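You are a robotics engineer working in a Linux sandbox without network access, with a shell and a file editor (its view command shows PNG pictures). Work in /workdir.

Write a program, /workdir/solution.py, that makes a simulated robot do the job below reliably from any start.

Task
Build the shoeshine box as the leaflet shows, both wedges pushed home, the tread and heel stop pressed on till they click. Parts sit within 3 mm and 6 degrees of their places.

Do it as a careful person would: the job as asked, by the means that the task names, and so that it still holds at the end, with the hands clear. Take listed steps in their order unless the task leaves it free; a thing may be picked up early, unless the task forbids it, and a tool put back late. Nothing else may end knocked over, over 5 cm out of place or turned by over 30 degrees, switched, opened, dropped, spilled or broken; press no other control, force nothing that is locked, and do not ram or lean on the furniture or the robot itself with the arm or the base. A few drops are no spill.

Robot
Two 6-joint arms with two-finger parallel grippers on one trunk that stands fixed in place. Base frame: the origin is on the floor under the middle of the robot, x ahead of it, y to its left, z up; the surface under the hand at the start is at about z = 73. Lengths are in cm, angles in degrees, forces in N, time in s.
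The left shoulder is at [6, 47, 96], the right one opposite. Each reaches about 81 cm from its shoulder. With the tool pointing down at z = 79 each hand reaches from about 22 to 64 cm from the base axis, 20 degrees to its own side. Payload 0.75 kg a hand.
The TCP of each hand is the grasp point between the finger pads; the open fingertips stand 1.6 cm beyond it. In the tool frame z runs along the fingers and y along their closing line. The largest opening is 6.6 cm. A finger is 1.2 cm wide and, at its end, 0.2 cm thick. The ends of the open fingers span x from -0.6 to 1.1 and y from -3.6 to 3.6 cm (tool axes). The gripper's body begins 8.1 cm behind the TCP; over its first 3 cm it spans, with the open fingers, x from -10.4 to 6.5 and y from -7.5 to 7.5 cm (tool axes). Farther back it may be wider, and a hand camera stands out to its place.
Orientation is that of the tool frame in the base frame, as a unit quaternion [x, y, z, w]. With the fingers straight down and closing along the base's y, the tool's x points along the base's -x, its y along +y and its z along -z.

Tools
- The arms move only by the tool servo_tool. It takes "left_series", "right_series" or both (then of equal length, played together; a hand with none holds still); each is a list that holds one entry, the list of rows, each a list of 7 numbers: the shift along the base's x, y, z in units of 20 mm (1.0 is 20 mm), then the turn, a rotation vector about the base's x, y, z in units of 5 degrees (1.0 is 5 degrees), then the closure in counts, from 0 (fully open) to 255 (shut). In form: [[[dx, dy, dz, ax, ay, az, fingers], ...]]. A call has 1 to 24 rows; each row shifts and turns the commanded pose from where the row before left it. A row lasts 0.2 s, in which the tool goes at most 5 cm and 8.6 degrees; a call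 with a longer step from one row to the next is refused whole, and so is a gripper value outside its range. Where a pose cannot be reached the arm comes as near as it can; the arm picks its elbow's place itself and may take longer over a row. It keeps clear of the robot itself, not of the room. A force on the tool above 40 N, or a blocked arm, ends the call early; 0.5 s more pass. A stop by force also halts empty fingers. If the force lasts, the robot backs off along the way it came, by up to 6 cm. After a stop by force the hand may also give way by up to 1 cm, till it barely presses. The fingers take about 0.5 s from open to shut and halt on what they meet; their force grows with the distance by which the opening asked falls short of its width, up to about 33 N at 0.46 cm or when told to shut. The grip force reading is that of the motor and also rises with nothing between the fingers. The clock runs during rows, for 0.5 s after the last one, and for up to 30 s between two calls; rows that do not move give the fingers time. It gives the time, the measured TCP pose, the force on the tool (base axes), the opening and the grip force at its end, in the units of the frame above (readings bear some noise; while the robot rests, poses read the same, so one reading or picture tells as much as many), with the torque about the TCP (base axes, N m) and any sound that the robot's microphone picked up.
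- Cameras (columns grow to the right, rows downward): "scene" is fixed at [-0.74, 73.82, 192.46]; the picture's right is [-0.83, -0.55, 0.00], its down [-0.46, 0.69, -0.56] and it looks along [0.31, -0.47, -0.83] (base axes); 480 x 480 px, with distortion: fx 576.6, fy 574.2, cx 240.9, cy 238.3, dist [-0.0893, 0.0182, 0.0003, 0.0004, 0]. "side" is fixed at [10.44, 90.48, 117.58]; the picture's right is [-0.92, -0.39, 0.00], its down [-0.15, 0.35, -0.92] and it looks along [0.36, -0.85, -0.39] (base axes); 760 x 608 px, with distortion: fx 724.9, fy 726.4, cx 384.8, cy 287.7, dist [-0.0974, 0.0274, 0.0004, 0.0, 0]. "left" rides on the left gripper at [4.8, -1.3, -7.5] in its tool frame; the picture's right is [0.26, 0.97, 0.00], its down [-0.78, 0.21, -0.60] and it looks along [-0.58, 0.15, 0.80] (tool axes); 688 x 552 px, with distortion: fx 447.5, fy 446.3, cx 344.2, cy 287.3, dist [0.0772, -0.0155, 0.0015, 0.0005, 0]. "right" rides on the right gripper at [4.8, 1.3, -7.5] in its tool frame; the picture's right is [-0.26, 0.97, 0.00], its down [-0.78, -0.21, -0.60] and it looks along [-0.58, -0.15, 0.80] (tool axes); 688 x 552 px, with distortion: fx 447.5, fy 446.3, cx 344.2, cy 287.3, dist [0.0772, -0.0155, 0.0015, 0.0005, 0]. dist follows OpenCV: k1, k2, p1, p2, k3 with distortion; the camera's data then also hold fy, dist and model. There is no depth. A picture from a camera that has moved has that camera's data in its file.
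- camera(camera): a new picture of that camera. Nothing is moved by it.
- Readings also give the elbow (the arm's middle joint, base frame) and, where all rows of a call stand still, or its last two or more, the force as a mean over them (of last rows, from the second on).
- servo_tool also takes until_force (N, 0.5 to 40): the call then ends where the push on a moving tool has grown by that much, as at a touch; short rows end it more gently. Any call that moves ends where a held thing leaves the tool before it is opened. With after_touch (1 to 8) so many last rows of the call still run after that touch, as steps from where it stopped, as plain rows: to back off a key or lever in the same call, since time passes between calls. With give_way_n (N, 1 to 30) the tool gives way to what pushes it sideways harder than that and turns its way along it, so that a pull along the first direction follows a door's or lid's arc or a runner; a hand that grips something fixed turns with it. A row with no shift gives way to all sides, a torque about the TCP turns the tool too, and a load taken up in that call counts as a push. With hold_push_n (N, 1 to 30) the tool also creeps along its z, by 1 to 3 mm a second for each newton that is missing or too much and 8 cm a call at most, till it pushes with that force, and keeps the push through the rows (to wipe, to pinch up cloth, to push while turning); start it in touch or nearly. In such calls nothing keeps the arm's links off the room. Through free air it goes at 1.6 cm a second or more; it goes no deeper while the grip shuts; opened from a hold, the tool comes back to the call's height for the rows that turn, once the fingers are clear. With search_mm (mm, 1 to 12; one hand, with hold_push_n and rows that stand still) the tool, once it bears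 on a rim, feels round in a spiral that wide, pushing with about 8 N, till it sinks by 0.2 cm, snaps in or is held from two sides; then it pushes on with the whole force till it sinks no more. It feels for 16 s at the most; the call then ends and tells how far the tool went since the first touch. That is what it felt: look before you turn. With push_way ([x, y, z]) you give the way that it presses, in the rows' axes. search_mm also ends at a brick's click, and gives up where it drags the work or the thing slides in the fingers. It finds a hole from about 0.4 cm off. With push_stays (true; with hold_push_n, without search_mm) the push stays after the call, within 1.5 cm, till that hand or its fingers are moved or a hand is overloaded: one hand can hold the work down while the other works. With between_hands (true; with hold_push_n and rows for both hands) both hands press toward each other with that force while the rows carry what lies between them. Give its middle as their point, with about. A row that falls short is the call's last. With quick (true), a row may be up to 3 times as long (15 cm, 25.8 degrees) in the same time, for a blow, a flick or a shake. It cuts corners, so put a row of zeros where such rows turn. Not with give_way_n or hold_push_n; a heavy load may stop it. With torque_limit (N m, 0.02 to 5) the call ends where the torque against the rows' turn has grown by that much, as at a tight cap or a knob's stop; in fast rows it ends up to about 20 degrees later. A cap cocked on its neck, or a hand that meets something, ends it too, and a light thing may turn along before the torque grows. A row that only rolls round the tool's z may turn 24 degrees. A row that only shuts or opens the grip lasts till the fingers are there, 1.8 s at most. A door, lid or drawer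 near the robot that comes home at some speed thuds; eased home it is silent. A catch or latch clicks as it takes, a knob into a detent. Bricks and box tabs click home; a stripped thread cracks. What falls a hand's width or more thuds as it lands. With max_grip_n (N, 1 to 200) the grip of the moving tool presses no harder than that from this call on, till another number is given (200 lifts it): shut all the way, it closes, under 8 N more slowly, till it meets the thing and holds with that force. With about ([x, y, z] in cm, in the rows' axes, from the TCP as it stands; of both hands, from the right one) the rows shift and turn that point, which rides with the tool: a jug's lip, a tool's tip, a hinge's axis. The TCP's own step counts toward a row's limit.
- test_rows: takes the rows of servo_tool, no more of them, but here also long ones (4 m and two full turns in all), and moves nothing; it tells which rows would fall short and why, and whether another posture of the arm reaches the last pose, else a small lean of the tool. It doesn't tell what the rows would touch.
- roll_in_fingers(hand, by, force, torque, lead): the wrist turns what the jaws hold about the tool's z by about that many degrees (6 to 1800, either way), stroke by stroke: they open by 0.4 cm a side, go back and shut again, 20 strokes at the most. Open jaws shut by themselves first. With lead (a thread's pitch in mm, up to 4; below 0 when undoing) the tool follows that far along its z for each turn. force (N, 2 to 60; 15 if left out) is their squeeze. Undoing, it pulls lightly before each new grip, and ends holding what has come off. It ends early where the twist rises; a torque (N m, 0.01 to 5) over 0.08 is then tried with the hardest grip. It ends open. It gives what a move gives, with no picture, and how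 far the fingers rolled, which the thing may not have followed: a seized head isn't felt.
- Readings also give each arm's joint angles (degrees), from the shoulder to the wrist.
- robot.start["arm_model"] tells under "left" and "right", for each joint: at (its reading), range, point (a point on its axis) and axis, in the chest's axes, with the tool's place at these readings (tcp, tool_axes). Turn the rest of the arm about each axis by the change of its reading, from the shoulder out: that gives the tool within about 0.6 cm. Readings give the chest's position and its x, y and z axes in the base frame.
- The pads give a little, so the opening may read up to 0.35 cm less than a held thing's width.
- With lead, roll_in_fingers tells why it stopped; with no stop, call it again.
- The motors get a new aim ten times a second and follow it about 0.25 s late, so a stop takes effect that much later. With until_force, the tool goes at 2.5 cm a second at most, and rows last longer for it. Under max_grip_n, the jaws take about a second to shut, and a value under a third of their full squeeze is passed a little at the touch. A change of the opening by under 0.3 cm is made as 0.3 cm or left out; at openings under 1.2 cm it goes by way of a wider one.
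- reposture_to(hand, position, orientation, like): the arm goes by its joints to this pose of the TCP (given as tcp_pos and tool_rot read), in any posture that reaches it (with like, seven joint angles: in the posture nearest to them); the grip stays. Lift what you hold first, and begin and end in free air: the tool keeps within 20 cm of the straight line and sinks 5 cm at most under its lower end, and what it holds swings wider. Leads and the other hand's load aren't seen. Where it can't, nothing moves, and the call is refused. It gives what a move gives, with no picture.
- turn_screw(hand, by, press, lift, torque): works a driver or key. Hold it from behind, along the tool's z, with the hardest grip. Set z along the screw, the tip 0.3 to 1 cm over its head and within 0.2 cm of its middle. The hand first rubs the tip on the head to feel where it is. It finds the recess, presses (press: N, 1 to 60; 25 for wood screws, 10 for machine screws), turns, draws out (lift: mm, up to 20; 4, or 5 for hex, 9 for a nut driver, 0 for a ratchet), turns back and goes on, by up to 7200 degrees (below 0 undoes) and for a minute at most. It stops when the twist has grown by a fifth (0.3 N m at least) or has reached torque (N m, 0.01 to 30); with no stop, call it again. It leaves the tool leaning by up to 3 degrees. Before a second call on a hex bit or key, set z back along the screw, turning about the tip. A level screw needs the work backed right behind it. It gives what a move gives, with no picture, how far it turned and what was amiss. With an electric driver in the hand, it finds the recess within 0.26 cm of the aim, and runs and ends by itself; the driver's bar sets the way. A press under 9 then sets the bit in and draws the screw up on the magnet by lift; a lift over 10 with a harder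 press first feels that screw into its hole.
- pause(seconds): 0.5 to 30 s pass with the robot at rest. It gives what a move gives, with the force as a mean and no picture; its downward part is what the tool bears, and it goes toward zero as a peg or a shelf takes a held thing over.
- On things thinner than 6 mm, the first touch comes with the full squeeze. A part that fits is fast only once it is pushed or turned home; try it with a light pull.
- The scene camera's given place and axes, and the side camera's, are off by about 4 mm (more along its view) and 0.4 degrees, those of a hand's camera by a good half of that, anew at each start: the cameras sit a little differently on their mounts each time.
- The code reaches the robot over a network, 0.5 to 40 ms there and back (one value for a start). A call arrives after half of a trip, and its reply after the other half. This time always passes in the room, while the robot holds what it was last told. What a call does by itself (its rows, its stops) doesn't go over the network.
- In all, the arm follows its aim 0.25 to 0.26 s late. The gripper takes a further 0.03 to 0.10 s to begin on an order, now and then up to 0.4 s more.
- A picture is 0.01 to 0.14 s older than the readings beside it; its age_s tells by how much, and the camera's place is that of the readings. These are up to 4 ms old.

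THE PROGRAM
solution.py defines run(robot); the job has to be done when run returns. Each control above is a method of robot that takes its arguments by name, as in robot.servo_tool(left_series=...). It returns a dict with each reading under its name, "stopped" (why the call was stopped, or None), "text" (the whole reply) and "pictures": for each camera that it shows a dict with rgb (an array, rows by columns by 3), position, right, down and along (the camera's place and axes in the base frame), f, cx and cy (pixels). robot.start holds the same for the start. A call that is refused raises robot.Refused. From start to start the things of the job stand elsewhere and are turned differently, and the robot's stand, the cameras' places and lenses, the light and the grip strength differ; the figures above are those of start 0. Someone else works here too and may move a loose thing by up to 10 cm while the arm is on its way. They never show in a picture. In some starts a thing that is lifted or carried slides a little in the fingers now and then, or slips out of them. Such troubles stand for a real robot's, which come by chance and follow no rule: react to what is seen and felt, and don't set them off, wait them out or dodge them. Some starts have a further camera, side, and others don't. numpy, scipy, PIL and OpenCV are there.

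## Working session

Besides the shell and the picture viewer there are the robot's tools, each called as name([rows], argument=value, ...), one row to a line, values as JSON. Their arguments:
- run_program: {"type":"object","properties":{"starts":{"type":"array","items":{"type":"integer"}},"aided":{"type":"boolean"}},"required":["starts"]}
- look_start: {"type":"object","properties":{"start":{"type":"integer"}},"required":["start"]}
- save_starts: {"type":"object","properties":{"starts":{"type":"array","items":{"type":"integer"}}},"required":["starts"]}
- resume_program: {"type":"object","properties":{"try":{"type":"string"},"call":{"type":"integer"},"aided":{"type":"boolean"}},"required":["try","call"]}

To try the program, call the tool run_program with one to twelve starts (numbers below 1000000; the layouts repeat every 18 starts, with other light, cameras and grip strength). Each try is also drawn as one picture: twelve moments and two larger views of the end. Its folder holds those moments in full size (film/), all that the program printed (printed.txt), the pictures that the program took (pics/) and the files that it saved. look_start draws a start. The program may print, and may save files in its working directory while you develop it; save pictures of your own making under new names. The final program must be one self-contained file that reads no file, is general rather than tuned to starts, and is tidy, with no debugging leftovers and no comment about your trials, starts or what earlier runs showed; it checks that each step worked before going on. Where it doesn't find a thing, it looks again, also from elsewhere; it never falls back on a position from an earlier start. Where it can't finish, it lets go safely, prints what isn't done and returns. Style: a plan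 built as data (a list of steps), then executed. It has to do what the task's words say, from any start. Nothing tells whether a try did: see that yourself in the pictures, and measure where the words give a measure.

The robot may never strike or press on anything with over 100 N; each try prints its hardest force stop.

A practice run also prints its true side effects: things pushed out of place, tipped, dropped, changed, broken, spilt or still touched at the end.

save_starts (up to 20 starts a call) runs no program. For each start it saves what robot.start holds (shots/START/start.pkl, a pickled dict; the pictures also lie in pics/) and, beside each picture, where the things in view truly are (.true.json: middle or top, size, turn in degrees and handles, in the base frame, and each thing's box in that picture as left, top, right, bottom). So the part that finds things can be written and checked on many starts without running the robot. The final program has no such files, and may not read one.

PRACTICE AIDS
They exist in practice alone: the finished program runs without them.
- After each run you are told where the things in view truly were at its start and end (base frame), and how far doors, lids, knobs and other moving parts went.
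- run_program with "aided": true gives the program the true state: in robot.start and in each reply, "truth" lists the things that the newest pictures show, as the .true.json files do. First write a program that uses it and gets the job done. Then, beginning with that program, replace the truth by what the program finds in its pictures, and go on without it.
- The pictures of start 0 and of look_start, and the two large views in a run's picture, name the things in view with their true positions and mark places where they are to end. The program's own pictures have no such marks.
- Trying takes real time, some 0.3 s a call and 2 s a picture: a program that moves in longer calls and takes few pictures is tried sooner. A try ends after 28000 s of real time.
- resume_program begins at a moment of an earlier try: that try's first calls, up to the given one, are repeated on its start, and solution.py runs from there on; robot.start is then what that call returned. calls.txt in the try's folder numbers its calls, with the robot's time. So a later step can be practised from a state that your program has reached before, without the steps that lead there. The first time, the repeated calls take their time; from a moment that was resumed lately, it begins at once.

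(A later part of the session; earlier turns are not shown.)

run_program(starts=[17,0], aided=true)

```text
start 17: the program ran to its end; ended at 378 s after 255 calls; force stops 0; side effects: none; picture: runs/006_start17/film.png
truly, at the start (base frame, cm): box floor middle [45.2, 8.3, 73.8], turned 102.0 degrees; red side board middle [24.9, 36.9, 77.3], turned -94.0 degrees; red side board middle [30.3, 36.5, 77.3], turned -94.0 degrees; divider middle [35.7, 36.2, 77.3], turned -94.0 degrees; divider middle [41.1, 35.8, 77.3], turned -94.0 degrees; end board middle [46.5, 35.4, 83.2], turned -94.0 degrees; end board middle [51.8, 35.1, 83.2], turned -94.0 degrees; bridge board middle [26.1, -1.1, 73.7], turned -88.0 degrees; red wedge middle [44.5, -10.3, 73.8], turned -175.0 degrees; pillar middle [48.0, -15.3, 75.8], turned -39.0 degrees; red wedge middle [33.3, -12.0, 73.8], turned 76.0 degrees; pillar middle [53.9, -12.1, 75.8], turned -167.0 degrees; footrest middle [27.0, -31.5, 73.6], turned -90.0 degrees; brass heel stop middle [32.9, -17.8, 73.7], turned 74.0 degrees; rubber tread middle [25.9, -23.7, 74.6], turned 63.0 degrees; board stand middle [38.4, 36.0, 74.6], turned -94.0 degrees
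truly, at the end (base frame, cm): box floor middle [45.2, 8.3, 73.8], turned 102.0 degrees; red side board middle [24.9, 36.9, 77.3], turned -94.0 degrees; red side board middle [30.3, 36.5, 77.3], turned -94.0 degrees; divider middle [35.7, 36.2, 77.3], turned -94.0 degrees; divider middle [41.1, 35.8, 77.3], turned -94.0 degrees; end board middle [46.5, 35.4, 83.2], turned -94.0 degrees; end board middle [51.8, 35.1, 83.2], turned -94.0 degrees; bridge board middle [26.1, -1.1, 73.7], turned -88.0 degrees; red wedge middle [44.5, -10.3, 73.8], turned -175.0 degrees; pillar middle [48.0, -15.3, 75.8], turned -39.0 degrees; red wedge middle [33.3, -12.0, 73.8], turned 76.0 degrees; pillar middle [53.9, -12.1, 75.8], turned -167.0 degrees; footrest middle [27.0, -31.5, 73.6], turned -90.0 degrees; brass heel stop middle [32.9, -17.8, 73.7], turned 74.0 degrees; rubber tread middle [25.9, -23.7, 74.6], turned 63.0 degrees; leaflet middle [71.3, -13.1, 86.3], turned -78.0 degrees

start 0: the program ran to its end; ended at 384 s after 255 calls; force stops 0; side effects: none; picture: runs/006_start0/film.png
truly, at the start (base frame, cm): box floor middle [47.6, 10.3, 73.8], turned -81.0 degrees; red side board middle [27.9, 36.3, 77.3], turned -90.0 degrees; red side board middle [33.3, 36.3, 77.3], turned -90.0 degrees; divider middle [38.7, 36.3, 77.3], turned -90.0 degrees; divider middle [44.1, 36.3, 77.3], turned -90.0 degrees; end board middle [49.5, 36.3, 83.2], turned -90.0 degrees; end board middle [54.9, 36.3, 83.2], turned -90.0 degrees; bridge board middle [25.3, 3.6, 73.7], turned -92.0 degrees; red wedge middle [32.8, -8.6, 73.8], turned -67.0 degrees; pillar middle [41.4, -9.1, 75.8], turned 8.0 degrees; red wedge middle [30.7, -36.2, 73.8],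 turned -79.0 degrees; pillar middle [52.0, -8.1, 75.8], turned 74.0 degrees; footrest middle [24.2, -24.6, 73.6], turned -88.0 degrees; brass heel stop middle [43.9, -15.4, 74.1], turned 90.0 degrees; rubber tread middle [27.9, 8.4, 74.5], turned 157.0 degrees; board stand middle [41.4, 36.3, 74.6], turned -90.0 degrees
truly, at the end (base frame, cm): box floor middle [47.6, 10.3, 73.8], turned -81.0 degrees; red side board middle [27.9, 36.3, 77.3], turned -90.0 degrees; red side board middle [33.3, 36.3, 77.3], turned -90.0 degrees; divider middle [38.7, 36.3, 77.3], turned -90.0 degrees; divider middle [44.1, 36.3, 77.3], turned -90.0 degrees; end board middle [49.5, 36.3, 83.2], turned -90.0 degrees; end board middle [54.9, 36.3, 83.2], turned -90.0 degrees; bridge board middle [25.3, 3.6, 73.7], turned -92.0 degrees; red wedge middle [32.8, -8.6, 73.8], turned -67.0 degrees; pillar middle [41.4, -9.1, 75.8], turned 8.0 degrees; red wedge middle [30.7, -36.2, 73.8], turned -79.0 degrees; pillar middle [52.0, -8.1, 75.8], turned 74.0 degrees; footrest middle [24.2, -24.6, 73.6], turned -88.0 degrees; brass heel stop middle [43.9, -15.4, 74.1], turned 90.0 degrees; rubber tread middle [27.9, 8.4, 74.5], turned 157.0 degrees; fittings board middle [44.0, -27.4, 74.2], turned -86.0 degrees
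```

```bash
cd /workdir; cat runs/006_start17/out.txt; grep -A0 -E "creep|tiny|pause|err" runs/006_start0/out.txt
```

```text
[ 1.3  -3.5   1.9  -0.03  0.47 -0.04]
anchor 4.8 [ 0.3  -1.1  -3.2   0.14  0.79 -0.04] clock: 4.8
left_tcp_pos: [32.03, 35.89, 104.68]
left_tool_rot: [0.174, 0.985, 0.0, -0.007]
left_wrist_force: [5.6, -2.2, 5.2]
left_torque: [0.14, 0.21, 0.04]
left_opening: 6.6
left_finger_force: 0.1
l
[ 1.5   2.9   2.7   0.67  0.82 -0.3 ]
anchor 10.8 [ 1.   -0.3  -3.3  -0.16  0.9   0.04] clock: 10.8
left_tcp_pos: [32.0, 35.93, 104.62]
left_tool_rot: [0.174, 0.985, 0.0, -0.008]
left_wrist_force: [4.6, -3.0, 2.9]
left_torque: [0.11, 0.22, 0.03]
left_opening: 6.6
left_finger_force: 0.0
l
q0 [ 41.22  37.93  68.94  38.39  51.13 -67.61]
err [-0.04  0.16  1.46 -0.58  0.1   0.12] [ -4.2   -5.7  -12.    -1.52   1.     0.1 ]
pause [-0.07  0.19  1.38 -0.33 -0.04  0.  ]
pause [-0.03  0.27  1.17 -0.54  0.    0.21]
pause [-0.05  0.34  1.07 -0.37 -0.03  0.1 ]
ramp 0 [ 0.2  0.4  0.6  0.8  1.   1.2  1.   0.8  0.6  0.4  0.2  0.  -0.2 -0.4 -0.6 -0.8 -1.  -1.2 -1.  -0.8 -0.6 -0.4 -0.2 -0. ]
[[ 0.03  0.32  0.38  0.73  0.76  1.06  0.96  0.75  0.66  0.37  0.3   0.04 -0.15 -0.33 -0.44 -0.67 -0.87 -0.96 -1.02 -0.87 -0.81 -0.59 -0.38 -0.06]
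 [ 0.31  0.56  0.72  0.67  0.73  0.64  0.65  0.78  0.74  0.77  0.81  0.78  0.78  0.81  0.81  0.82  0.82  0.8   0.86  0.8   0.78  0.85  0.86  0.78]
 [ 1.04  0.58  0.17  0.38  0.43  0.61  0.64  0.44  0.46  0.43  0.34  0.36  0.4   0.36  0.4   0.31  0.43  0.49  0.42  0.55  0.62  0.38  0.35  0.48]
 [-0.17 -0.36 -0.27 -0.32 -0.16 -0.27 -0.22 -0.17 -0.35 -0.24 -0.22 -0.25 -0.08 -0.15 -0.16 -0.3  -0.23 -0.39 -0.07 -0.29 -0.08 -0.25 -0.3  -0.34]
 [-0.03  0.17  0.37  0.18  0.05 -0.06 -0.02  0.19 -0.12  0.1   0.21  0.18  0.18  0.12 -0.02  0.13 -0.14 -0.12  0.02  0.05  0.08  0.05 -0.   -0.19]
 [ 0.34  0.52  0.31  0.42  0.03  0.24  0.12  0.32  0.05  0.11  0.43  0.35 -0.03  0.41  0.34  0.33  0.15  0.32  0.05  0.48  0.17  0.16  0.22  0.32]]
ramp 1 [ 0.4  0.8  1.2  1.6  2.   2.4  2.   1.6  1.2  0.8  0.4  0.  -0.4 -0.8 -1.2 -1.6 -2.  -2.4 -2.  -1.6 -1.2 -0.8 -0.4 -0. ]
[[-0.04 -0.07 -0.04 -0.07 -0.05 -0.12 -0.12 -0.1  -0.09 -0.05 -0.06 -0.   -0.06 -0.03 -0.01 -0.05 -0.01 -0.02  0.01  0.01 -0.   -0.03 -0.08 -0.04]
 [ 1.04  1.09  1.68  2.17  2.32  2.87  2.89  2.9   2.85  2.78  2.69  2.15  1.63  1.23  1.05  0.44  0.07 -0.32 -0.31 -0.35 -0.35 -0.34  0.01  0.38]
 [ 0.31  0.44  0.29  0.37  0.28  0.46  0.48  0.4   0.5   0.57  0.59  0.38  0.61  0.51  0.4   0.5   0.47  0.43  0.32  0.4   0.4   0.43  0.5   0.59]
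 [-0.05 -0.15 -0.18 -0.19 -0.38 -0.13 -0.06 -0.19 -0.29 -0.15 -0.13 -0.52  0.16 -0.17 -0.34 -0.15 -0.25 -0.25 -0.32 -0.33 -0.32 -0.39  0.19 -0.16]
 [ 0.02 -0.01  0.04  0.18  0.13  0.03  0.    0.12  0.03 -0.09  0.07  0.16 -0.05 -0.01  0.16  0.06  0.07 -0.06  0.01 -0.07 -0.07  0.11  0.09  0.18]
 [-0.12 -0.25  0.14  0.34  0.09 -0.27  0.11  0.34  0.37 -0.05  0.17  0.58 -0.43  0.27  0.16  0.31  0.25  0.06  0.17  0.32  0.29  0.36 -0.29  0.18]]
ramp 2 [ 0.2  0.4  0.6  0.8  1.   1.2  1.   0.8  0.6  0.4  0.2  0.  -0.2 -0.4 -0.6 -0.8 -1.  -1.2 -1.  -0.8 -0.6 -0.4 -0.2 -0. ]
[[-0.06 -0.05 -0.05 -0.02 -0.06 -0.03 -0.04 -0.05 -0.05 -0.02 -0.02 -0.05 -0.01 -0.03  0.08  0.07  0.06  0.07  0.08  0.07  0.06  0.06  0.02  0.05]
 [ 0.48  0.45  0.5   0.51  0.55  0.56  0.54  0.58  0.59  0.57  0.57  0.67  0.62  0.69  0.6   0.68  0.67  0.64  0.67  0.67  0.64  0.68  0.78  0.69]
 [ 0.43  0.68  1.06  1.24  1.33  1.6   1.61  1.56  1.52  1.24  1.03  0.89  0.64  0.44  0.31  0.1  -0.15 -0.16 -0.36 -0.35 -0.17 -0.25 -0.31 -0.09]
 [-0.16 -0.13 -0.24 -0.16 -0.14 -0.03 -0.21 -0.24  0.12 -0.49 -0.34 -0.17 -0.35 -0.36 -0.45 -0.31 -0.38  0.09 -0.19 -0.39 -0.36 -0.18  0.01 -0.31]
 [ 0.37  0.15 -0.05 -0.02 -0.01 -0.01  0.05  0.01 -0.1   0.11  0.1  -0.1  -0.14  0.01 -0.27 -0.16 -0.05 -0.1  -0.08  0.01 -0.2  -0.07  0.21  0.13]
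 [ 0.33  0.1   0.15  0.27  0.19  0.17  0.27  0.44 -0.2   0.73  0.27 -0.07  0.13  0.11  0.33  0.13  0.27 -0.23  0.23  0.28  0.49  0.18  0.13  0.26]]
ramp 3 [ 0.2  0.4  0.6  0.8  1.   1.2  1.   0.8  0.6  0.4  0.2  0.  -0.2 -0.4 -0.6 -0.8 -1.  -1.2 -1.  -0.8 -0.6 -0.4 -0.2 -0. ]
[[ 0.06  0.01 -0.01  0.04  0.01 -0.01  0.01  0.03  0.03  0.03 -0.02 -0.03  0.01 -0.03 -0.01 -0.07 -0.03 -0.02 -0.03 -0.03 -0.02 -0.06 -0.05 -0.02]
 [ 0.76  0.7   0.7   0.77  0.7   0.74  0.77  0.75  0.75  0.75  0.74  0.81  0.76  0.82  0.82  0.84  0.83  0.78  0.8   0.9   0.87  0.87  0.86  0.83]
 [ 0.13  0.23  0.38  0.3   0.41  0.39  0.3   0.32  0.34  0.41  0.46  0.32  0.4   0.43  0.54  0.49  0.33  0.43  0.41  0.21  0.28  0.3   0.31  0.39]
 [-0.02  0.21  0.54  0.29  0.76  1.04  0.79  0.45  0.44  0.12  0.22  0.04 -0.36 -0.45 -0.81 -1.11 -1.4  -1.54 -1.33 -1.15 -1.01 -0.58 -0.31 -0.22]
 [-0.1   0.08 -0.03 -0.    0.1   0.16  0.04  0.08  0.02 -0.03  0.03  0.09 -0.05  0.09 -0.1   0.06  0.27  0.13  0.13  0.36  0.36  0.17  0.22  0.11]
 [ 0.05 -0.07 -0.08  0.19  0.37  0.3   0.35  0.47  0.11  0.33 -0.02  0.01  0.12 -0.27  0.27  0.17  0.39  0.58  0.3   0.39  0.32  0.16  0.13  0.41]]
ramp 4 [ 0.2  0.4  0.6  0.8  1.   1.2  1.   0.8  0.6  0.4  0.2  0.  -0.2 -0.4 -0.6 -0.8 -1.  -1.2 -1.  -0.8 -0.6 -0.4 -0.2 -0. ]
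[[-0.06 -0.02 -0.03 -0.03 -0.03 -0.02 -0.04 -0.03 -0.03 -0.03 -0.   -0.02 -0.02 -0.01 -0.01  0.01 -0.02  0.01 -0.02 -0.04 -0.02 -0.03 -0.02 -0.04]
 [ 0.91  0.88  0.86  0.89  0.87  0.93  0.95  0.92  0.87  0.91  0.83  0.88  0.9   0.91  0.9   0.9   0.94  0.93  0.89  0.92  0.84  0.87  0.85  0.88]
 [ 0.24  0.33  0.6   0.55  0.63  0.49  0.46  0.52  0.59  0.49  0.61  0.56  0.5   0.46  0.53  0.51  0.48  0.49  0.54  0.47  0.61  0.57  0.63  0.59]
 [-0.04 -0.   -0.03 -0.11 -0.09 -0.38 -0.13 -0.15 -0.13 -0.16 -0.22 -0.24 -0.28 -0.33 -0.26 -0.22 -0.13 -0.2  -0.29 -0.32 -0.23 -0.21 -0.26 -0.14]
 [ 0.37  0.27  0.55  0.61  0.75  1.09  1.11  0.75  0.35  0.59  0.21 -0.11 -0.04 -0.16 -0.74 -0.83 -0.96 -1.35 -1.06 -0.79 -0.32 -0.25 -0.35 -0.17]
 [-0.14 -0.09 -0.06  0.18 -0.14  0.32 -0.08  0.08  0.1   0.38  0.14  0.29 -0.26  0.69  0.26 -0.27  0.2   0.06  0.43  0.09  0.03  0.38  0.12  0.01]]
creep 0 1 [0.04 0.12 0.12 0.07 0.11 0.11 0.15]
creep 0 -1 [-0.01 -0.05 -0.1  -0.1  -0.1  -0.11 -0.18]
creep 1 1 [2.59 2.65 2.51 2.54 2.47 2.34 2.13]
creep 1 -1 [-0.05 -0.05 -0.02 -0.05  0.04  0.09  0.16]
creep 2 1 [1.05 1.11 1.07 0.98 0.96 0.8  0.79]
creep 2 -1 [ 0.23  0.12  0.02  0.01 -0.03  0.11  0.22]
creep 3 1 [-0.18 -0.15 -0.12 -0.12 -0.07 -0.15 -0.1 ]
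creep 3 -1 [-0.74 -0.75 -0.67 -0.67 -0.69 -0.71 -0.72]
creep 4 1 [-0.07 -0.21 -0.21 -0.21 -0.22 -0.01 -0.08]
creep 4 -1 [0.09 0.   0.01 0.01 0.02 0.01 0.  ]
tiny 0 [1.  2.  2.1 2.2 2.8 2.9 3.3 4.  4.2 4.8 5.3 5.4 5.5 5.6]
tiny 1 [0.9 1.4 1.5 1.6 2.  2.1 2.9 3.4 4.  4.1 4.2 4.8 4.9 5.7]
tiny 2 [-20.  -20.  -19.8 -19.5 -19.3 -19.1 -18.9 -18.7 -18.5 -18.3 -18.2 -18.  -17.7 -17.5]
err [ 0.03  0.27  1.11 -0.61  0.24  0.48] [ -4.1   -4.5  -11.1   -1.44   1.13  -0.02]
pause [ 0.02  0.28  1.14 -0.08  0.02 -0.06]
pause [-0.    0.35  1.06  0.02 -0.04 -0.23]
pause [ 0.01  0.31  1.11  0.03 -0.17 -0.19]
--
creep 0 1 [-0.19 -0.1  -0.1  -0.09 -0.09 -0.03 -0.04]
creep 0 -1 [0.27 0.16 0.16 0.15 0.18 0.17 0.16]
creep 1 1 [2.26 2.2  2.26 2.17 2.08 1.93 1.77]
creep 1 -1 [0.1  0.05 0.13 0.13 0.22 0.29 0.34]
creep 2 1 [0.69 0.61 0.46 0.61 0.39 0.41 0.4 ]
creep 2 -1 [-0.4  -0.24 -0.37 -0.33 -0.32 -0.41 -0.44]
creep 3 1 [-0.47 -0.44 -0.42 -0.37 -0.53 -0.41 -0.53]
creep 3 -1 [-0.38 -0.38 -0.37 -0.42 -0.4  -0.48 -0.44]
creep 4 1 [-0.02 -0.03 -0.03 -0.05 -0.06 -0.07  0.08]
creep 4 -1 [-0.36 -0.22 -0.25 -0.3  -0.21 -0.28 -0.4 ]
tiny 0 [1.9 2.3 2.9 2.6 2.7 3.5 4.  4.  4.2 4.3 4.4 4.8 5.4 5.8]
tiny 1 [0.9 1.4 1.5 1.6 1.7 3.  3.4 3.7 3.8 3.8 3.9 4.  4.5 4.6]
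tiny 2 [-21.7 -21.1 -20.8 -20.6 -19.1 -19.2 -18.9 -18.5 -18.4 -18.  -17.8 -17.5 -17.2 -17. ]
```

```bash
cd /workdir; cat > /tmp/id3.py <<'E'
import sys; sys.path.insert(0,'/workdir/dev')
from kin import *
np.set_printoptions(precision=2,suppress=True,linewidth=190)
L=readlog('/workdir/runs/006_start17/log.pkl'); h='right'
for n,kw,r in L[10:34]+L[-14:]:
    print(n[:5],joints(r,h),ik(h,pose(r,h))-joints(r,h),r['right_tcp_pos'],r['right_tool_rot'],r['right_wrist_force'],'|',r['left_tcp_pos'],r['left_tool_rot'][2:])
E
python3 /tmp/id3.py
```

```text
pause [ 41.2  38.2  70.   37.9  51.1 -67.5] [-0.03  0.06  0.01  0.12  0.   -0.01] [44.72, -0.42, 90.9] [-0.665, 0.669, 0.24, 0.23] [-7.1, -5.7, 1.4] | [31.96, 35.98, 104.57] [-0.001, -0.008]
servo [ 41.2  38.3  70.   38.2  51.1 -67.3] [ 0.05 -0.06 -0.02  0.02  0.    0.03] [44.65, -0.32, 90.98] [-0.663, 0.67, 0.242, 0.23] [-11.1, -11.0, -0.1] | [31.95, 36.02, 104.56] [-0.001, -0.008]
servo [ 41.6  38.5  69.5  37.9  51.3 -67. ] [-0.06 -0.01  0.01  0.13 -0.   -0.09] [44.5, -0.06, 90.97] [-0.665, 0.668, 0.242, 0.229] [-12.7, -11.2, -0.3] | [31.94, 36.02, 104.56] [-0.001, -0.008]
servo [ 41.6  38.6  69.2  38.1  51.4 -67.4] [-0.    0.05 -0.09  0.02  0.1   0.1 ] [44.5, 0.08, 91.06] [0.667, -0.666, -0.243, -0.23] [-10.4, -9.2, 0.4] | [31.94, 36.02, 104.56] [-0.001, -0.008]
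servo [ 41.9  38.6  69.3  38.   51.3 -67.2] [0.05 0.   0.02 0.07 0.01 0.01] [44.21, 0.27, 90.98] [0.668, -0.665, -0.243, -0.229] [7.9, 6.1, 1.7] | [31.94, 36.02, 104.56] [-0.001, -0.008]
servo [ 42.   38.6  69.5  38.2  51.1 -67.6] [-0.02  0.05 -0.13  0.04  0.08  0.02] [44.19, 0.32, 90.93] [0.669, -0.663, -0.243, -0.23] [-2.8, -3.1, 0.9] | [31.94, 36.02, 104.56] [-0.001, -0.008]
servo [ 42.3  38.6  69.4  38.   51.2 -67.4] [-0.02 -0.04  0.15  0.12 -0.13  0.03] [43.94, 0.46, 90.9] [0.67, -0.663, -0.243, -0.229] [-4.8, -5.0, 1.2] | [31.94, 36.02, 104.56] [-0.001, -0.008]
servo [ 42.2  38.6  69.4  38.   51.2 -67.4] [-0.02 -0.03  0.17  0.17 -0.1  -0.09] [44.0, 0.39, 90.88] [0.67, -0.663, -0.243, -0.229] [-12.3, -10.6, 0.0] | [31.94, 36.02, 104.56] [-0.001, -0.008]
servo [ 42.   38.7  69.4  38.1  51.3 -67.3] [-0.03  0.   -0.02  0.12  0.02  0.01] [44.15, 0.29, 90.86] [0.668, -0.665, -0.244, -0.228] [-8.7, -6.4, -0.7] | [31.94, 36.03, 104.56] [-0.001, -0.008]
servo [ 41.9  38.7  69.4  38.   51.1 -67.6] [-0.02 -0.04  0.    0.04 -0.09  0.04] [44.34, 0.22, 90.88] [0.669, -0.664, -0.241, -0.231] [-2.2, -3.1, 1.7] | [31.94, 36.03, 104.56] [-0.001, -0.008]
servo [ 41.6  38.7  69.3  38.1  51.3 -67.4] [-0.02 -0.    0.07  0.05 -0.07 -0.1 ] [44.51, 0.03, 90.87] [0.667, -0.666, -0.242, -0.23] [-9.8, -8.4, -0.2] | [31.94, 36.03, 104.56] [-0.001, -0.008]
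servo [ 41.5  38.7  69.3  38.1  51.2 -67.2] [ 0.02  0.03 -0.02  0.07  0.14  0.02] [44.55, 0.0, 90.88] [-0.665, 0.668, 0.243, 0.229] [-1.3, -1.8, 2.0] | [31.94, 36.03, 104.56] [-0.001, -0.008]
servo [ 41.3  38.7  69.3  38.1  51.3 -67.3] [-0.04  0.01  0.    0.04  0.    0.04] [44.77, -0.18, 90.89] [-0.664, 0.669, 0.242, 0.23] [0.8, 2.1, 1.5] | [31.94, 36.03, 104.56] [-0.001, -0.007]
servo [ 41.1  38.7  69.3  38.2  51.3 -67.6] [-0.04  0.    0.04  0.11  0.01 -0.04] [44.9, -0.29, 90.9] [-0.664, 0.668, 0.242, 0.231] [-8.7, -6.4, -0.1] | [31.94, 36.03, 104.56] [-0.001, -0.007]
servo [ 40.9  38.7  69.3  38.2  51.3 -67.3] [-0.01  0.04  0.    0.04 -0.05  0.1 ] [45.08, -0.41, 90.88] [-0.661, 0.672, 0.242, 0.231] [-0.5, 0.1, 1.3] | [31.94, 36.03, 104.56] [-0.001, -0.007]
servo [ 40.8  38.7  69.3  38.1  51.1 -67.2] [-0.02  0.03  0.04  0.14  0.01 -0.07] [45.2, -0.48, 90.87] [-0.66, 0.672, 0.241, 0.232] [2.0, 2.1, 2.2] | [31.94, 36.03, 104.56] [-0.001, -0.007]
servo [ 40.6  38.7  69.4  38.1  51.1 -67.3] [-0.06  0.05 -0.15 -0.01  0.15  0.02] [45.39, -0.66, 90.88] [-0.66, 0.673, 0.24, 0.232] [2.5, 2.1, 1.7] | [31.94, 36.03, 104.56] [-0.001, -0.007]
servo [ 40.3  38.7  69.4  38.2  51.  -67.5] [ 0.05  0.04 -0.03 -0.04 -0.01  0.04] [45.59, -0.79, 90.84] [-0.659, 0.674, 0.239, 0.234] [6.1, 4.9, 2.7] | [31.94, 36.03, 104.56] [-0.001, -0.007]
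servo [ 40.3  38.7  69.4  37.9  51.  -67.2] [-0.04  0.03  0.03  0.1   0.01 -0.09] [45.65, -0.9, 90.79] [-0.658, 0.675, 0.238, 0.233] [-5.4, -3.9, -0.5] | [31.94, 36.04, 104.56] [-0.001, -0.007]
servo [ 40.2  38.7  69.5  38.3  51.  -67.6] [-0.    0.09 -0.14  0.02  0.15  0.04] [45.64, -0.88, 90.81] [-0.658, 0.674, 0.24, 0.233] [5.9, 5.0, 2.5] | [31.94, 36.04, 104.56] [-0.001, -0.007]
servo [ 40.4  38.7  69.5  38.   51.2 -67.1] [-0.05  0.02 -0.01  0.11 -0.02 -0.03] [45.49, -0.85, 90.76] [-0.658, 0.676, 0.24, 0.231] [0.8, -0.1, 1.0] | [31.94, 36.04, 104.56] [-0.001, -0.007]
servo [ 40.4  38.7  69.5  38.1  51.3 -67.3] [ 0.01  0.01  0.06  0.22 -0.09 -0.14] [45.39, -0.79, 90.76] [-0.659, 0.674, 0.241, 0.231] [-8.7, -7.0, 0.3] | [31.94, 36.04, 104.56] [-0.001, -0.007]
servo [ 40.6  38.7  69.3  38.   51.2 -67.4] [ 0.02  0.08  0.02  0.14 -0.02 -0.05] [45.32, -0.61, 90.82] [-0.661, 0.672, 0.24, 0.232] [-1.6, -2.1, 2.0] | [31.94, 36.04, 104.56] [-0.001, -0.007]
servo [ 40.8  38.8  69.3  38.   51.1 -67.4] [ 0.03 -0.02 -0.01  0.1   0.03  0.01] [45.18, -0.46, 90.83] [-0.662, 0.671, 0.24, 0.232] [-8.7, -5.6, 0.5] | [31.94, 36.04, 104.56] [-0.001, -0.007]
servo [ 41.4  39.8  68.7  37.7  51.7 -66.9] [ 0.03  0.    0.07  0.01 -0.17  0.04] [44.7, -0.09, 90.0] [-0.665, 0.671, 0.241, 0.222] [5.9, 6.2, -6.9] | [31.95, 36.01, 104.61] [0.002, -0.008]
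servo [ 41.4  39.8  68.7  37.7  51.7 -66.9] [ 0.03 -0.01  0.05 -0.   -0.15  0.07] [44.7, -0.09, 90.02] [-0.665, 0.671, 0.241, 0.222] [6.2, 6.3, -4.0] | [31.95, 36.01, 104.61] [0.002, -0.008]
servo [ 41.4  39.8  68.7  37.7  51.7 -66.9] [ 0.02 -0.02  0.   -0.03 -0.1   0.1 ] [44.71, -0.09, 90.05] [-0.665, 0.671, 0.241, 0.222] [12.4, 11.1, -5.2] | [31.95, 36.01, 104.61] [0.002, -0.008]
servo [ 41.3  39.8  68.7  37.7  51.7 -66.9] [ 0.04 -0.04 -0.   -0.02 -0.03  0.04] [44.76, -0.15, 90.07] [-0.665, 0.671, 0.241, 0.222] [9.6, 8.8, -5.0] | [31.95, 36.01, 104.61] [0.002, -0.008]
servo [ 41.3  39.7  68.7  37.7  51.7 -66.9] [ 0.02  0.05 -0.02 -0.03  0.    0.05] [44.77, -0.16, 90.09] [-0.665, 0.671, 0.241, 0.222] [4.4, 4.2, -5.2] | [31.95, 36.01, 104.61] [0.002, -0.008]
servo [ 41.3  39.7  68.7  37.7  51.8 -66.9] [ 0.03  0.02 -0.01 -0.04 -0.09  0.07] [44.76, -0.16, 90.11] [-0.665, 0.671, 0.241, 0.222] [9.3, 8.9, -5.2] | [31.95, 36.01, 104.61] [0.002, -0.008]
servo [ 41.3  39.7  68.7  37.7  51.8 -66.9] [-0.    0.02 -0.    0.1  -0.03 -0.01] [44.75, -0.16, 90.13] [-0.665, 0.671, 0.242, 0.222] [9.6, 9.5, -6.2] | [31.95, 36.01, 104.61] [0.002, -0.008]
servo [ 41.3  39.7  68.7  37.7  51.8 -66.9] [-0.    0.   -0.02  0.09 -0.01  0.01] [44.75, -0.16, 90.15] [-0.665, 0.671, 0.242, 0.222] [9.3, 9.4, -5.6] | [31.95, 36.01, 104.61] [0.002, -0.008]
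servo [ 41.3  39.6  68.7  37.7  51.8 -66.9] [-0.    0.09 -0.03  0.07  0.02  0.03] [44.75, -0.16, 90.17] [-0.665, 0.671, 0.242, 0.222] [10.1, 8.4, -4.5] | [31.95, 36.01, 104.61] [0.002, -0.008]
servo [ 41.3  39.6  68.7  37.6  52.  -66.8] [-0.    0.01  0.06  0.13 -0.1  -0.02] [44.7, -0.2, 90.18] [-0.665, 0.671, 0.242, 0.221] [8.5, 7.9, -6.3] | [31.95, 36.01, 104.61] [0.002, -0.008]
servo [ 41.3  39.6  68.7  37.6  52.  -66.8] [-0.02  0.01  0.02  0.11 -0.05 -0.01] [44.72, -0.21, 90.2] [-0.665, 0.671, 0.242, 0.221] [7.4, 9.2, -6.7] | [31.95, 36.01, 104.61] [0.002, -0.008]
servo [ 41.3  39.6  68.7  37.6  52.  -66.8] [-0.02 -0.01 -0.01  0.09 -0.02  0.03] [44.72, -0.21, 90.23] [-0.665, 0.671, 0.242, 0.221] [8.4, 7.6, -6.4] | [31.95, 36.01, 104.61] [0.002, -0.008]
servo [ 41.3  39.5  68.7  37.6  52.  -66.8] [-0.02  0.08 -0.02  0.08  0.01  0.05] [44.72, -0.21, 90.25] [-0.665, 0.671, 0.242, 0.221] [7.9, 7.2, -6.5] | [31.95, 36.01, 104.61] [0.002, -0.008]
servo [ 41.3  39.5  68.8  37.8  51.5 -67.4] [ 0.   -0.02  0.12  0.02 -0.14  0.1 ] [44.82, -0.16, 90.27] [-0.666, 0.669, 0.24, 0.226] [11.6, 9.6, 0.4] | [31.95, 36.01, 104.61] [0.002, -0.008]
```

```bash
cd /workdir
python3 dev/sheet.py 005_start17 4:8 2 0.9
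```

```text
(no output)
```

View /tmp/a.png

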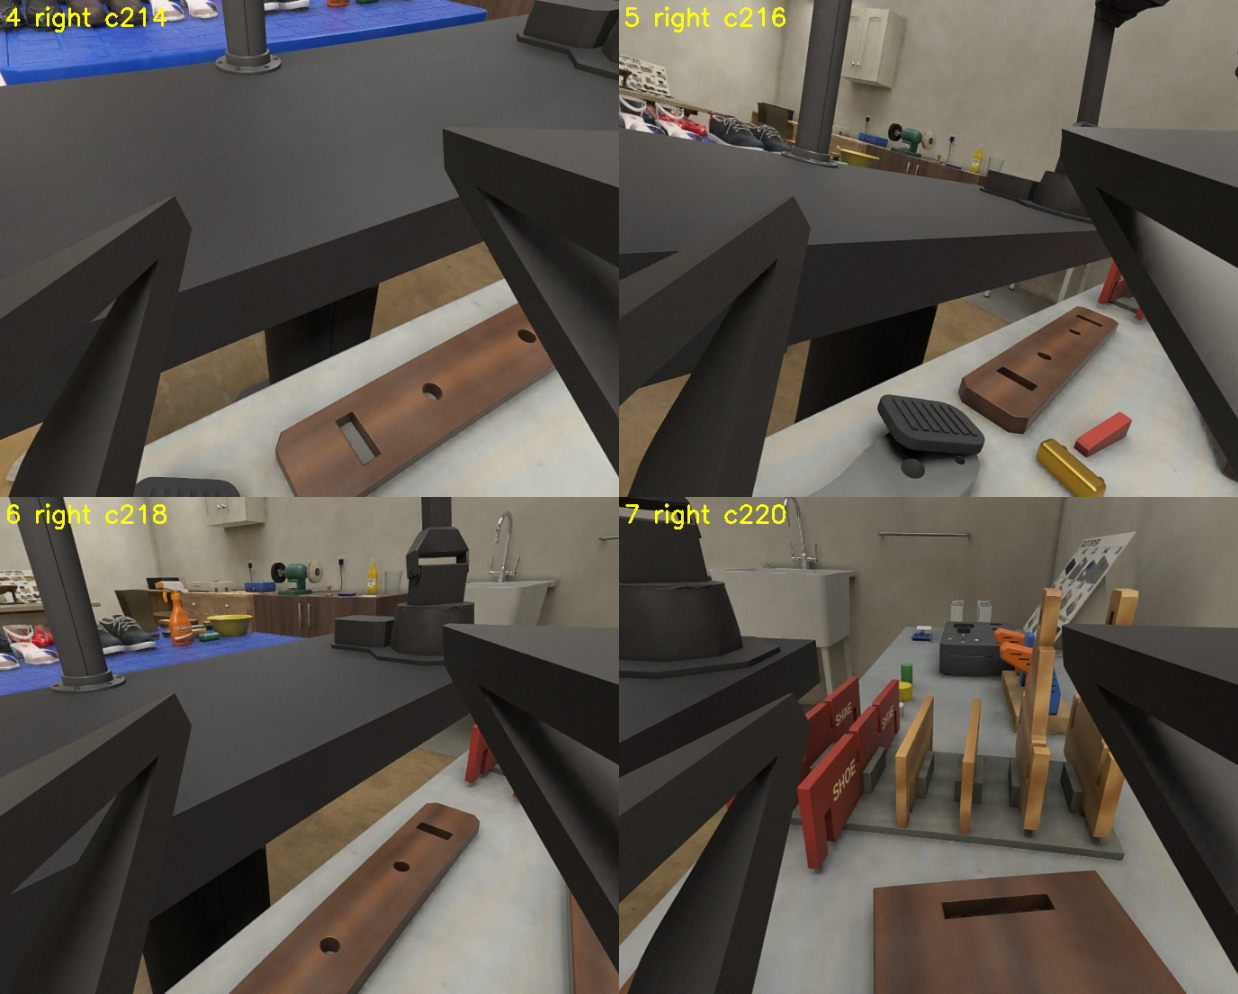

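```bash
cd /workdir; cat > dev/views.py <<'E'
import sys; sys.path.insert(0,'/workdir/dev')
from sheet import *
CAL={0:{'left':[1.66,.09,-.58,-2.8,-.28,2.25,-.19,-.08,-.11,.09,-.06,-.26],'right':[-2.01,-.66,.56,3.85,1.58,-.1,.24,-.05,-.03,-.07,.05,.13]},
17:{'left':[1.32,0,-.32,-4.76,1.43,-4.25,-.15,-.06,0,.08,.3,.16],'right':[-.72,-.3,-.73,3.05,1.82,-2.19,.07,.01,-.03,.02,.17,.07]}}
def oldviews(run):
    cal=CAL[int(run.split('start')[1])]; L=readlog(f'/workdir/runs/{run}/log.pkl'); V=[]; last=L[0][2]
    for n,kw,r in L:
        if 'left_tcp_pos' in r: last=r
        for c,p in r['pictures'].items():
            C=campose(p); tools={}
            for h in SIGN:
                T=pose(last,h); q=ik(h,T); q=joints(last,h) if q is None else q; y=np.array(cal[h]); tools[h]=fk(h,q+y[:6])
                if c==h: C=tools[h]@inv(T)@C@frame(rot(np.radians(y[6:9])),y[9:])
            V.append(dict(c=c,p=p,C=C,tools=tools,r=last))
    return V
def ray(v,u):
    p=v['p']; K=np.array([[p['f'],0,p['cx']],[0,p['fy'],p['cy']],[0,0,1]])
    x=cv2.undistortPoints(np.array(u,float).reshape(-1,1,2),K,np.array(p['dist']))[:,0]
    return np.c_[x,np.ones(len(x))]@v['C'][:3,:3].T
E
python3 - <<'E'
import sys; sys.path.insert(0,'/workdir/dev')
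from views import *
V=oldviews('005_start17')
for name,obs in (('top',[(4,195,293),(4,445,198),(6,175,318),(6,465,193),(5,186,247),(5,481,231)]),('low',[(4,170,345),(4,480,243),(6,100,458),(6,465,223),(5,170,347),(5,481,250)]),('table',[(4,160,477),(4,500,280),(6,190,490),(6,465,245),(5,150,437),(5,480,295)])):
    A=[];b=[]
    for k,u,v in obs:
        d=ray(V[k],[u/.9,v/.9])[0]; o=V[k]['C'][:3,3]; n=unit([d[2],-d[0]]); A.append(n); b.append(n@o[[0,2]])
    x=np.linalg.lstsq(np.array(A),np.array(b),rcond=None)[0]; print(name,x,np.array(A)@x-b)
d=ray(V[7],[(815-619)/.9,(645-497)/.9])[0]; o=V[7]['C'][:3,3]; print(o+d*(17.5-o[0])/d[0])
E
```

```text
top [17.94279903 83.33047554] [-0.0469657  -0.70154564 -0.36137829  1.27962274 -0.15509671 -0.02612311]
low [18.99691649 79.09740424] [-1.25492492  0.01437667  0.55012352  0.79840346  0.87246536 -1.00402595]
table [23.32760271 77.35985063] [ 0.71331101 -1.21049754  0.268394   -1.35448442  0.26315502  1.32460928]
[17.5        59.1366036  82.71273176]
```

```bash
cd /workdir; python3 - <<'E'
import sys; sys.path.insert(0,'/workdir/dev')
from views import *
V=oldviews('005_start17'); W=oldviews('003_start0')
ims=[]
for v in V[4:8]+[W[4],W[34]]:
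    im=(255*(rgb(v['p'])[...,::-1]/255)**.6).astype(np.uint8).copy()
    for x,z,c in ((18,83.3,(0,0,255)),(18,79.3,(0,255,0)),(16,83.3,(255,0,0))):
        P=np.c_[np.full(125,x),np.linspace(-62,62,125),np.full(125,z)]; ok=apply(inv(v['C']),P); ok=(ok[:,2]>2)&(np.abs(ok[:,:2]).max(1)<ok[:,2])
        for u in project(v['p'],v['C'],P[ok]): cv2.circle(im,tuple(int(a) for a in u),1,c,-1)
    ims.append(im)
sheet(ims,3,.75)
E
```

```text
(no output)
```

View /tmp/a.png

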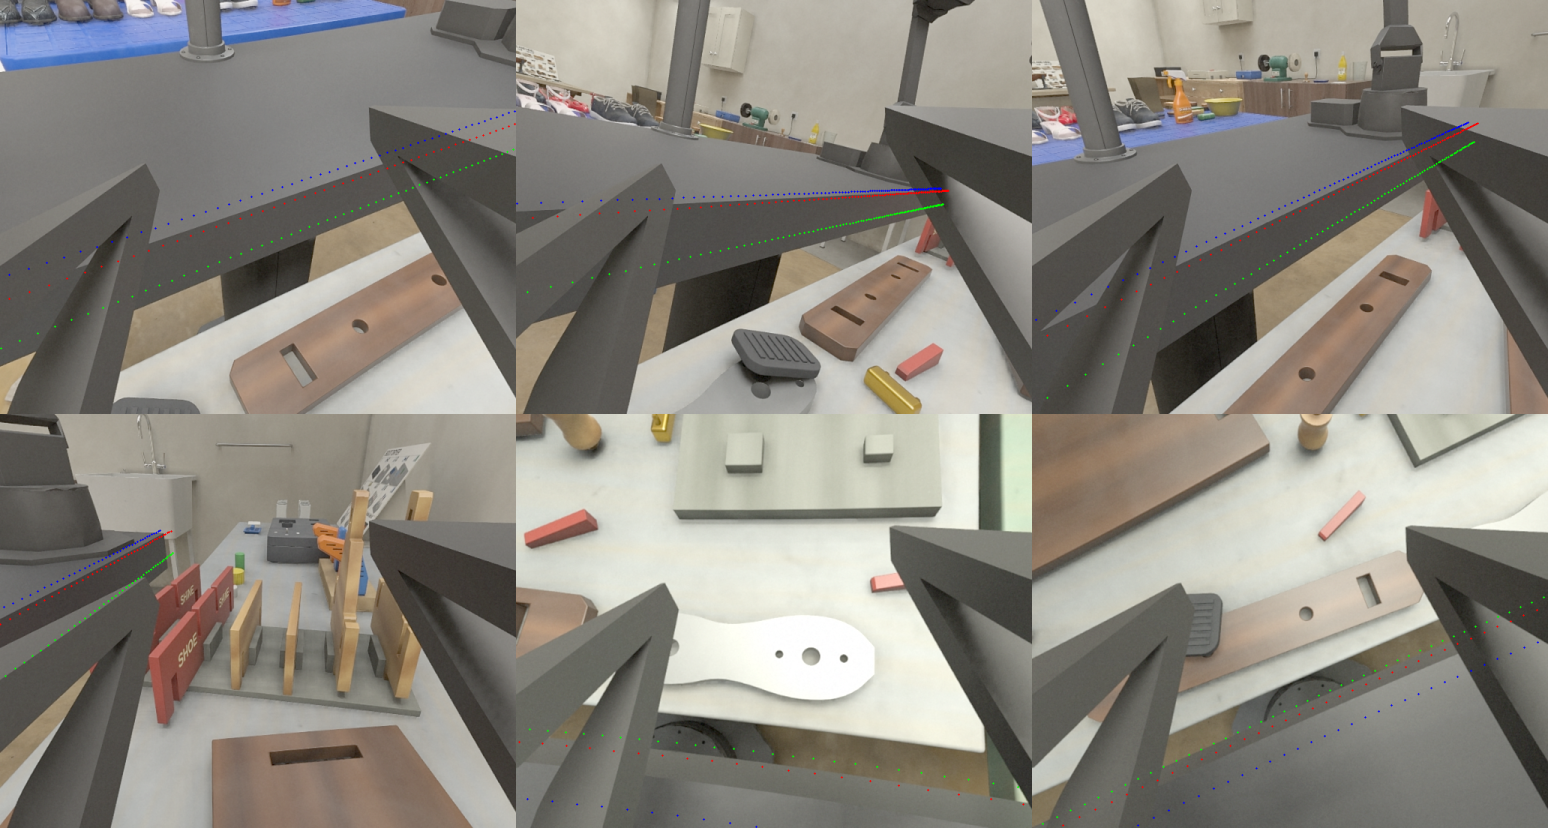

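```bash
cd /workdir; python3 - <<'E'
import sys; sys.path.insert(0,'/workdir/dev')
from views import *
V=oldviews('004_start17')
for k in range(4,28): print(k,V[k]['c'],V[k]['r']['left_opening'],V[k]['r']['right_opening'])
ims=[(255*(rgb(V[k]['p'])[...,::-1]/255)**.55).astype(np.uint8) for k in (4,21,23,24,25,22)]
sheet(ims,3,.75)
E
```

```text
4 right 6.6 6.6
5 left 6.6 6.6
6 left 5.59 5.59
7 right 5.59 5.59
8 left 4.51 4.51
9 right 4.51 4.51
10 left 3.5 3.5
11 right 3.5 3.5
12 left 2.51 2.51
13 right 2.51 2.51
14 left 1.4 1.4
15 right 1.4 1.4
16 left 0.6 0.6
17 right 0.6 0.6
18 left 0.0 0.0
19 right 0.0 0.0
20 left 6.6 6.6
21 right 6.6 6.6
22 right 6.6 6.6
23 right 6.6 6.6
24 right 6.6 6.6
25 right 6.6 6.6
26 left 4.3 6.6
27 left 4.3 6.6
```

View /tmp/a.png

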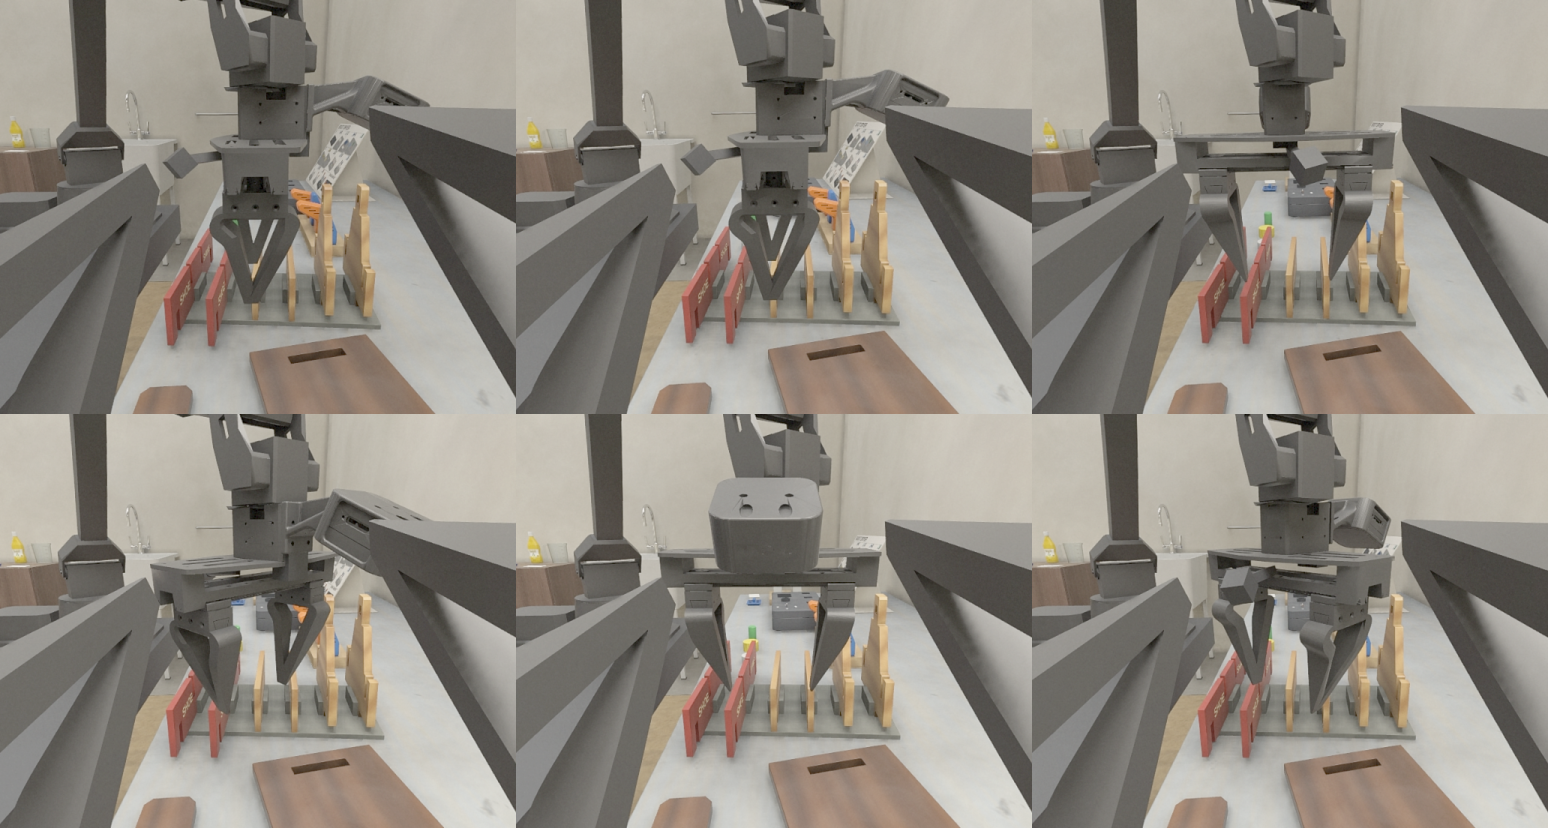

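```bash
cd /workdir; cat > /tmp/gm.py <<'E'
import sys; sys.path.insert(0,'/workdir/dev')
from views import *
V=oldviews('004_start17')
FINGER=[(1.6,-0.35,0.8,0,0.2),(-2.4,-2.5,2.95,0.25,2.7),(-3.6,-2.6,3.05,0.4,3.1),(-6.5,-1.7,2.1,1.0,3.1)]
BOXES=[(-2.2,2.6,-7.6,7.6,-10,-6.3),(-3.0,2.0,-2.2,2.2,-14.5,-10),(-11.5,-3,-2.4,2.4,-14.8,-9.6),(2.6,7.0,-2.3,-0.3,-9.4,-6.9),(-2.3,2.3,-2.8,2.8,-22,-14.5)]
def hulls(o,h):
    out=[np.array([(x,s*(o/2+y),z) for z,x0,x1,y0,y1 in FINGER for x in(x0,x1) for y in(y0,y1)]) for s in(1,-1)]
    return out+[np.array([(x,y*-SIGN[h],z) for x in b[:2] for y in b[2:4] for z in b[4:]]) for b in BOXES]
def draw(v,h,n,sc=2):
    im=cv2.resize((255*(rgb(v['p'])[...,::-1]/255)**.55).astype(np.uint8),None,fx=sc,fy=sc,interpolation=cv2.INTER_CUBIC)
    for P in hulls(v['r'][h+'_opening'],h)[:n]:
        C=inv(v['C'])@v['tools'][h]
        if n==2:
            t=np.linspace(0,1,30)[:,None,None,None]; P=(P[:,None]*t+P[None]*(1-t)).reshape(-1,3); Q=apply(C,P); P=P[(Q[:,2]>.5)&(np.hypot(Q[:,0],Q[:,1])<1.3*Q[:,2])]
        u=project(v['p'],v['C'],apply(v['tools'][h],P))
        cv2.polylines(im,[cv2.convexHull(((u+.5)*sc).astype(np.int32))],True,(0,0,255),1)
    return im
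ims=[draw(V[k],'left',9)[:900,350:1150] for k in(4,23,25)]
sheet(ims,3,.65,'/tmp/a.png')
sheet([draw(V[k],V[k]['c'],2,1) for k in(5,21,10,11,16,17)],3,.75,'/tmp/b.png')
cv2.imwrite('/tmp/a.png',np.vstack([cv2.resize(cv2.imread('/tmp/a.png'),(1548,580)),cv2.imread('/tmp/b.png')]))
E
python3 /tmp/gm.py
```

```text
(no output)
```

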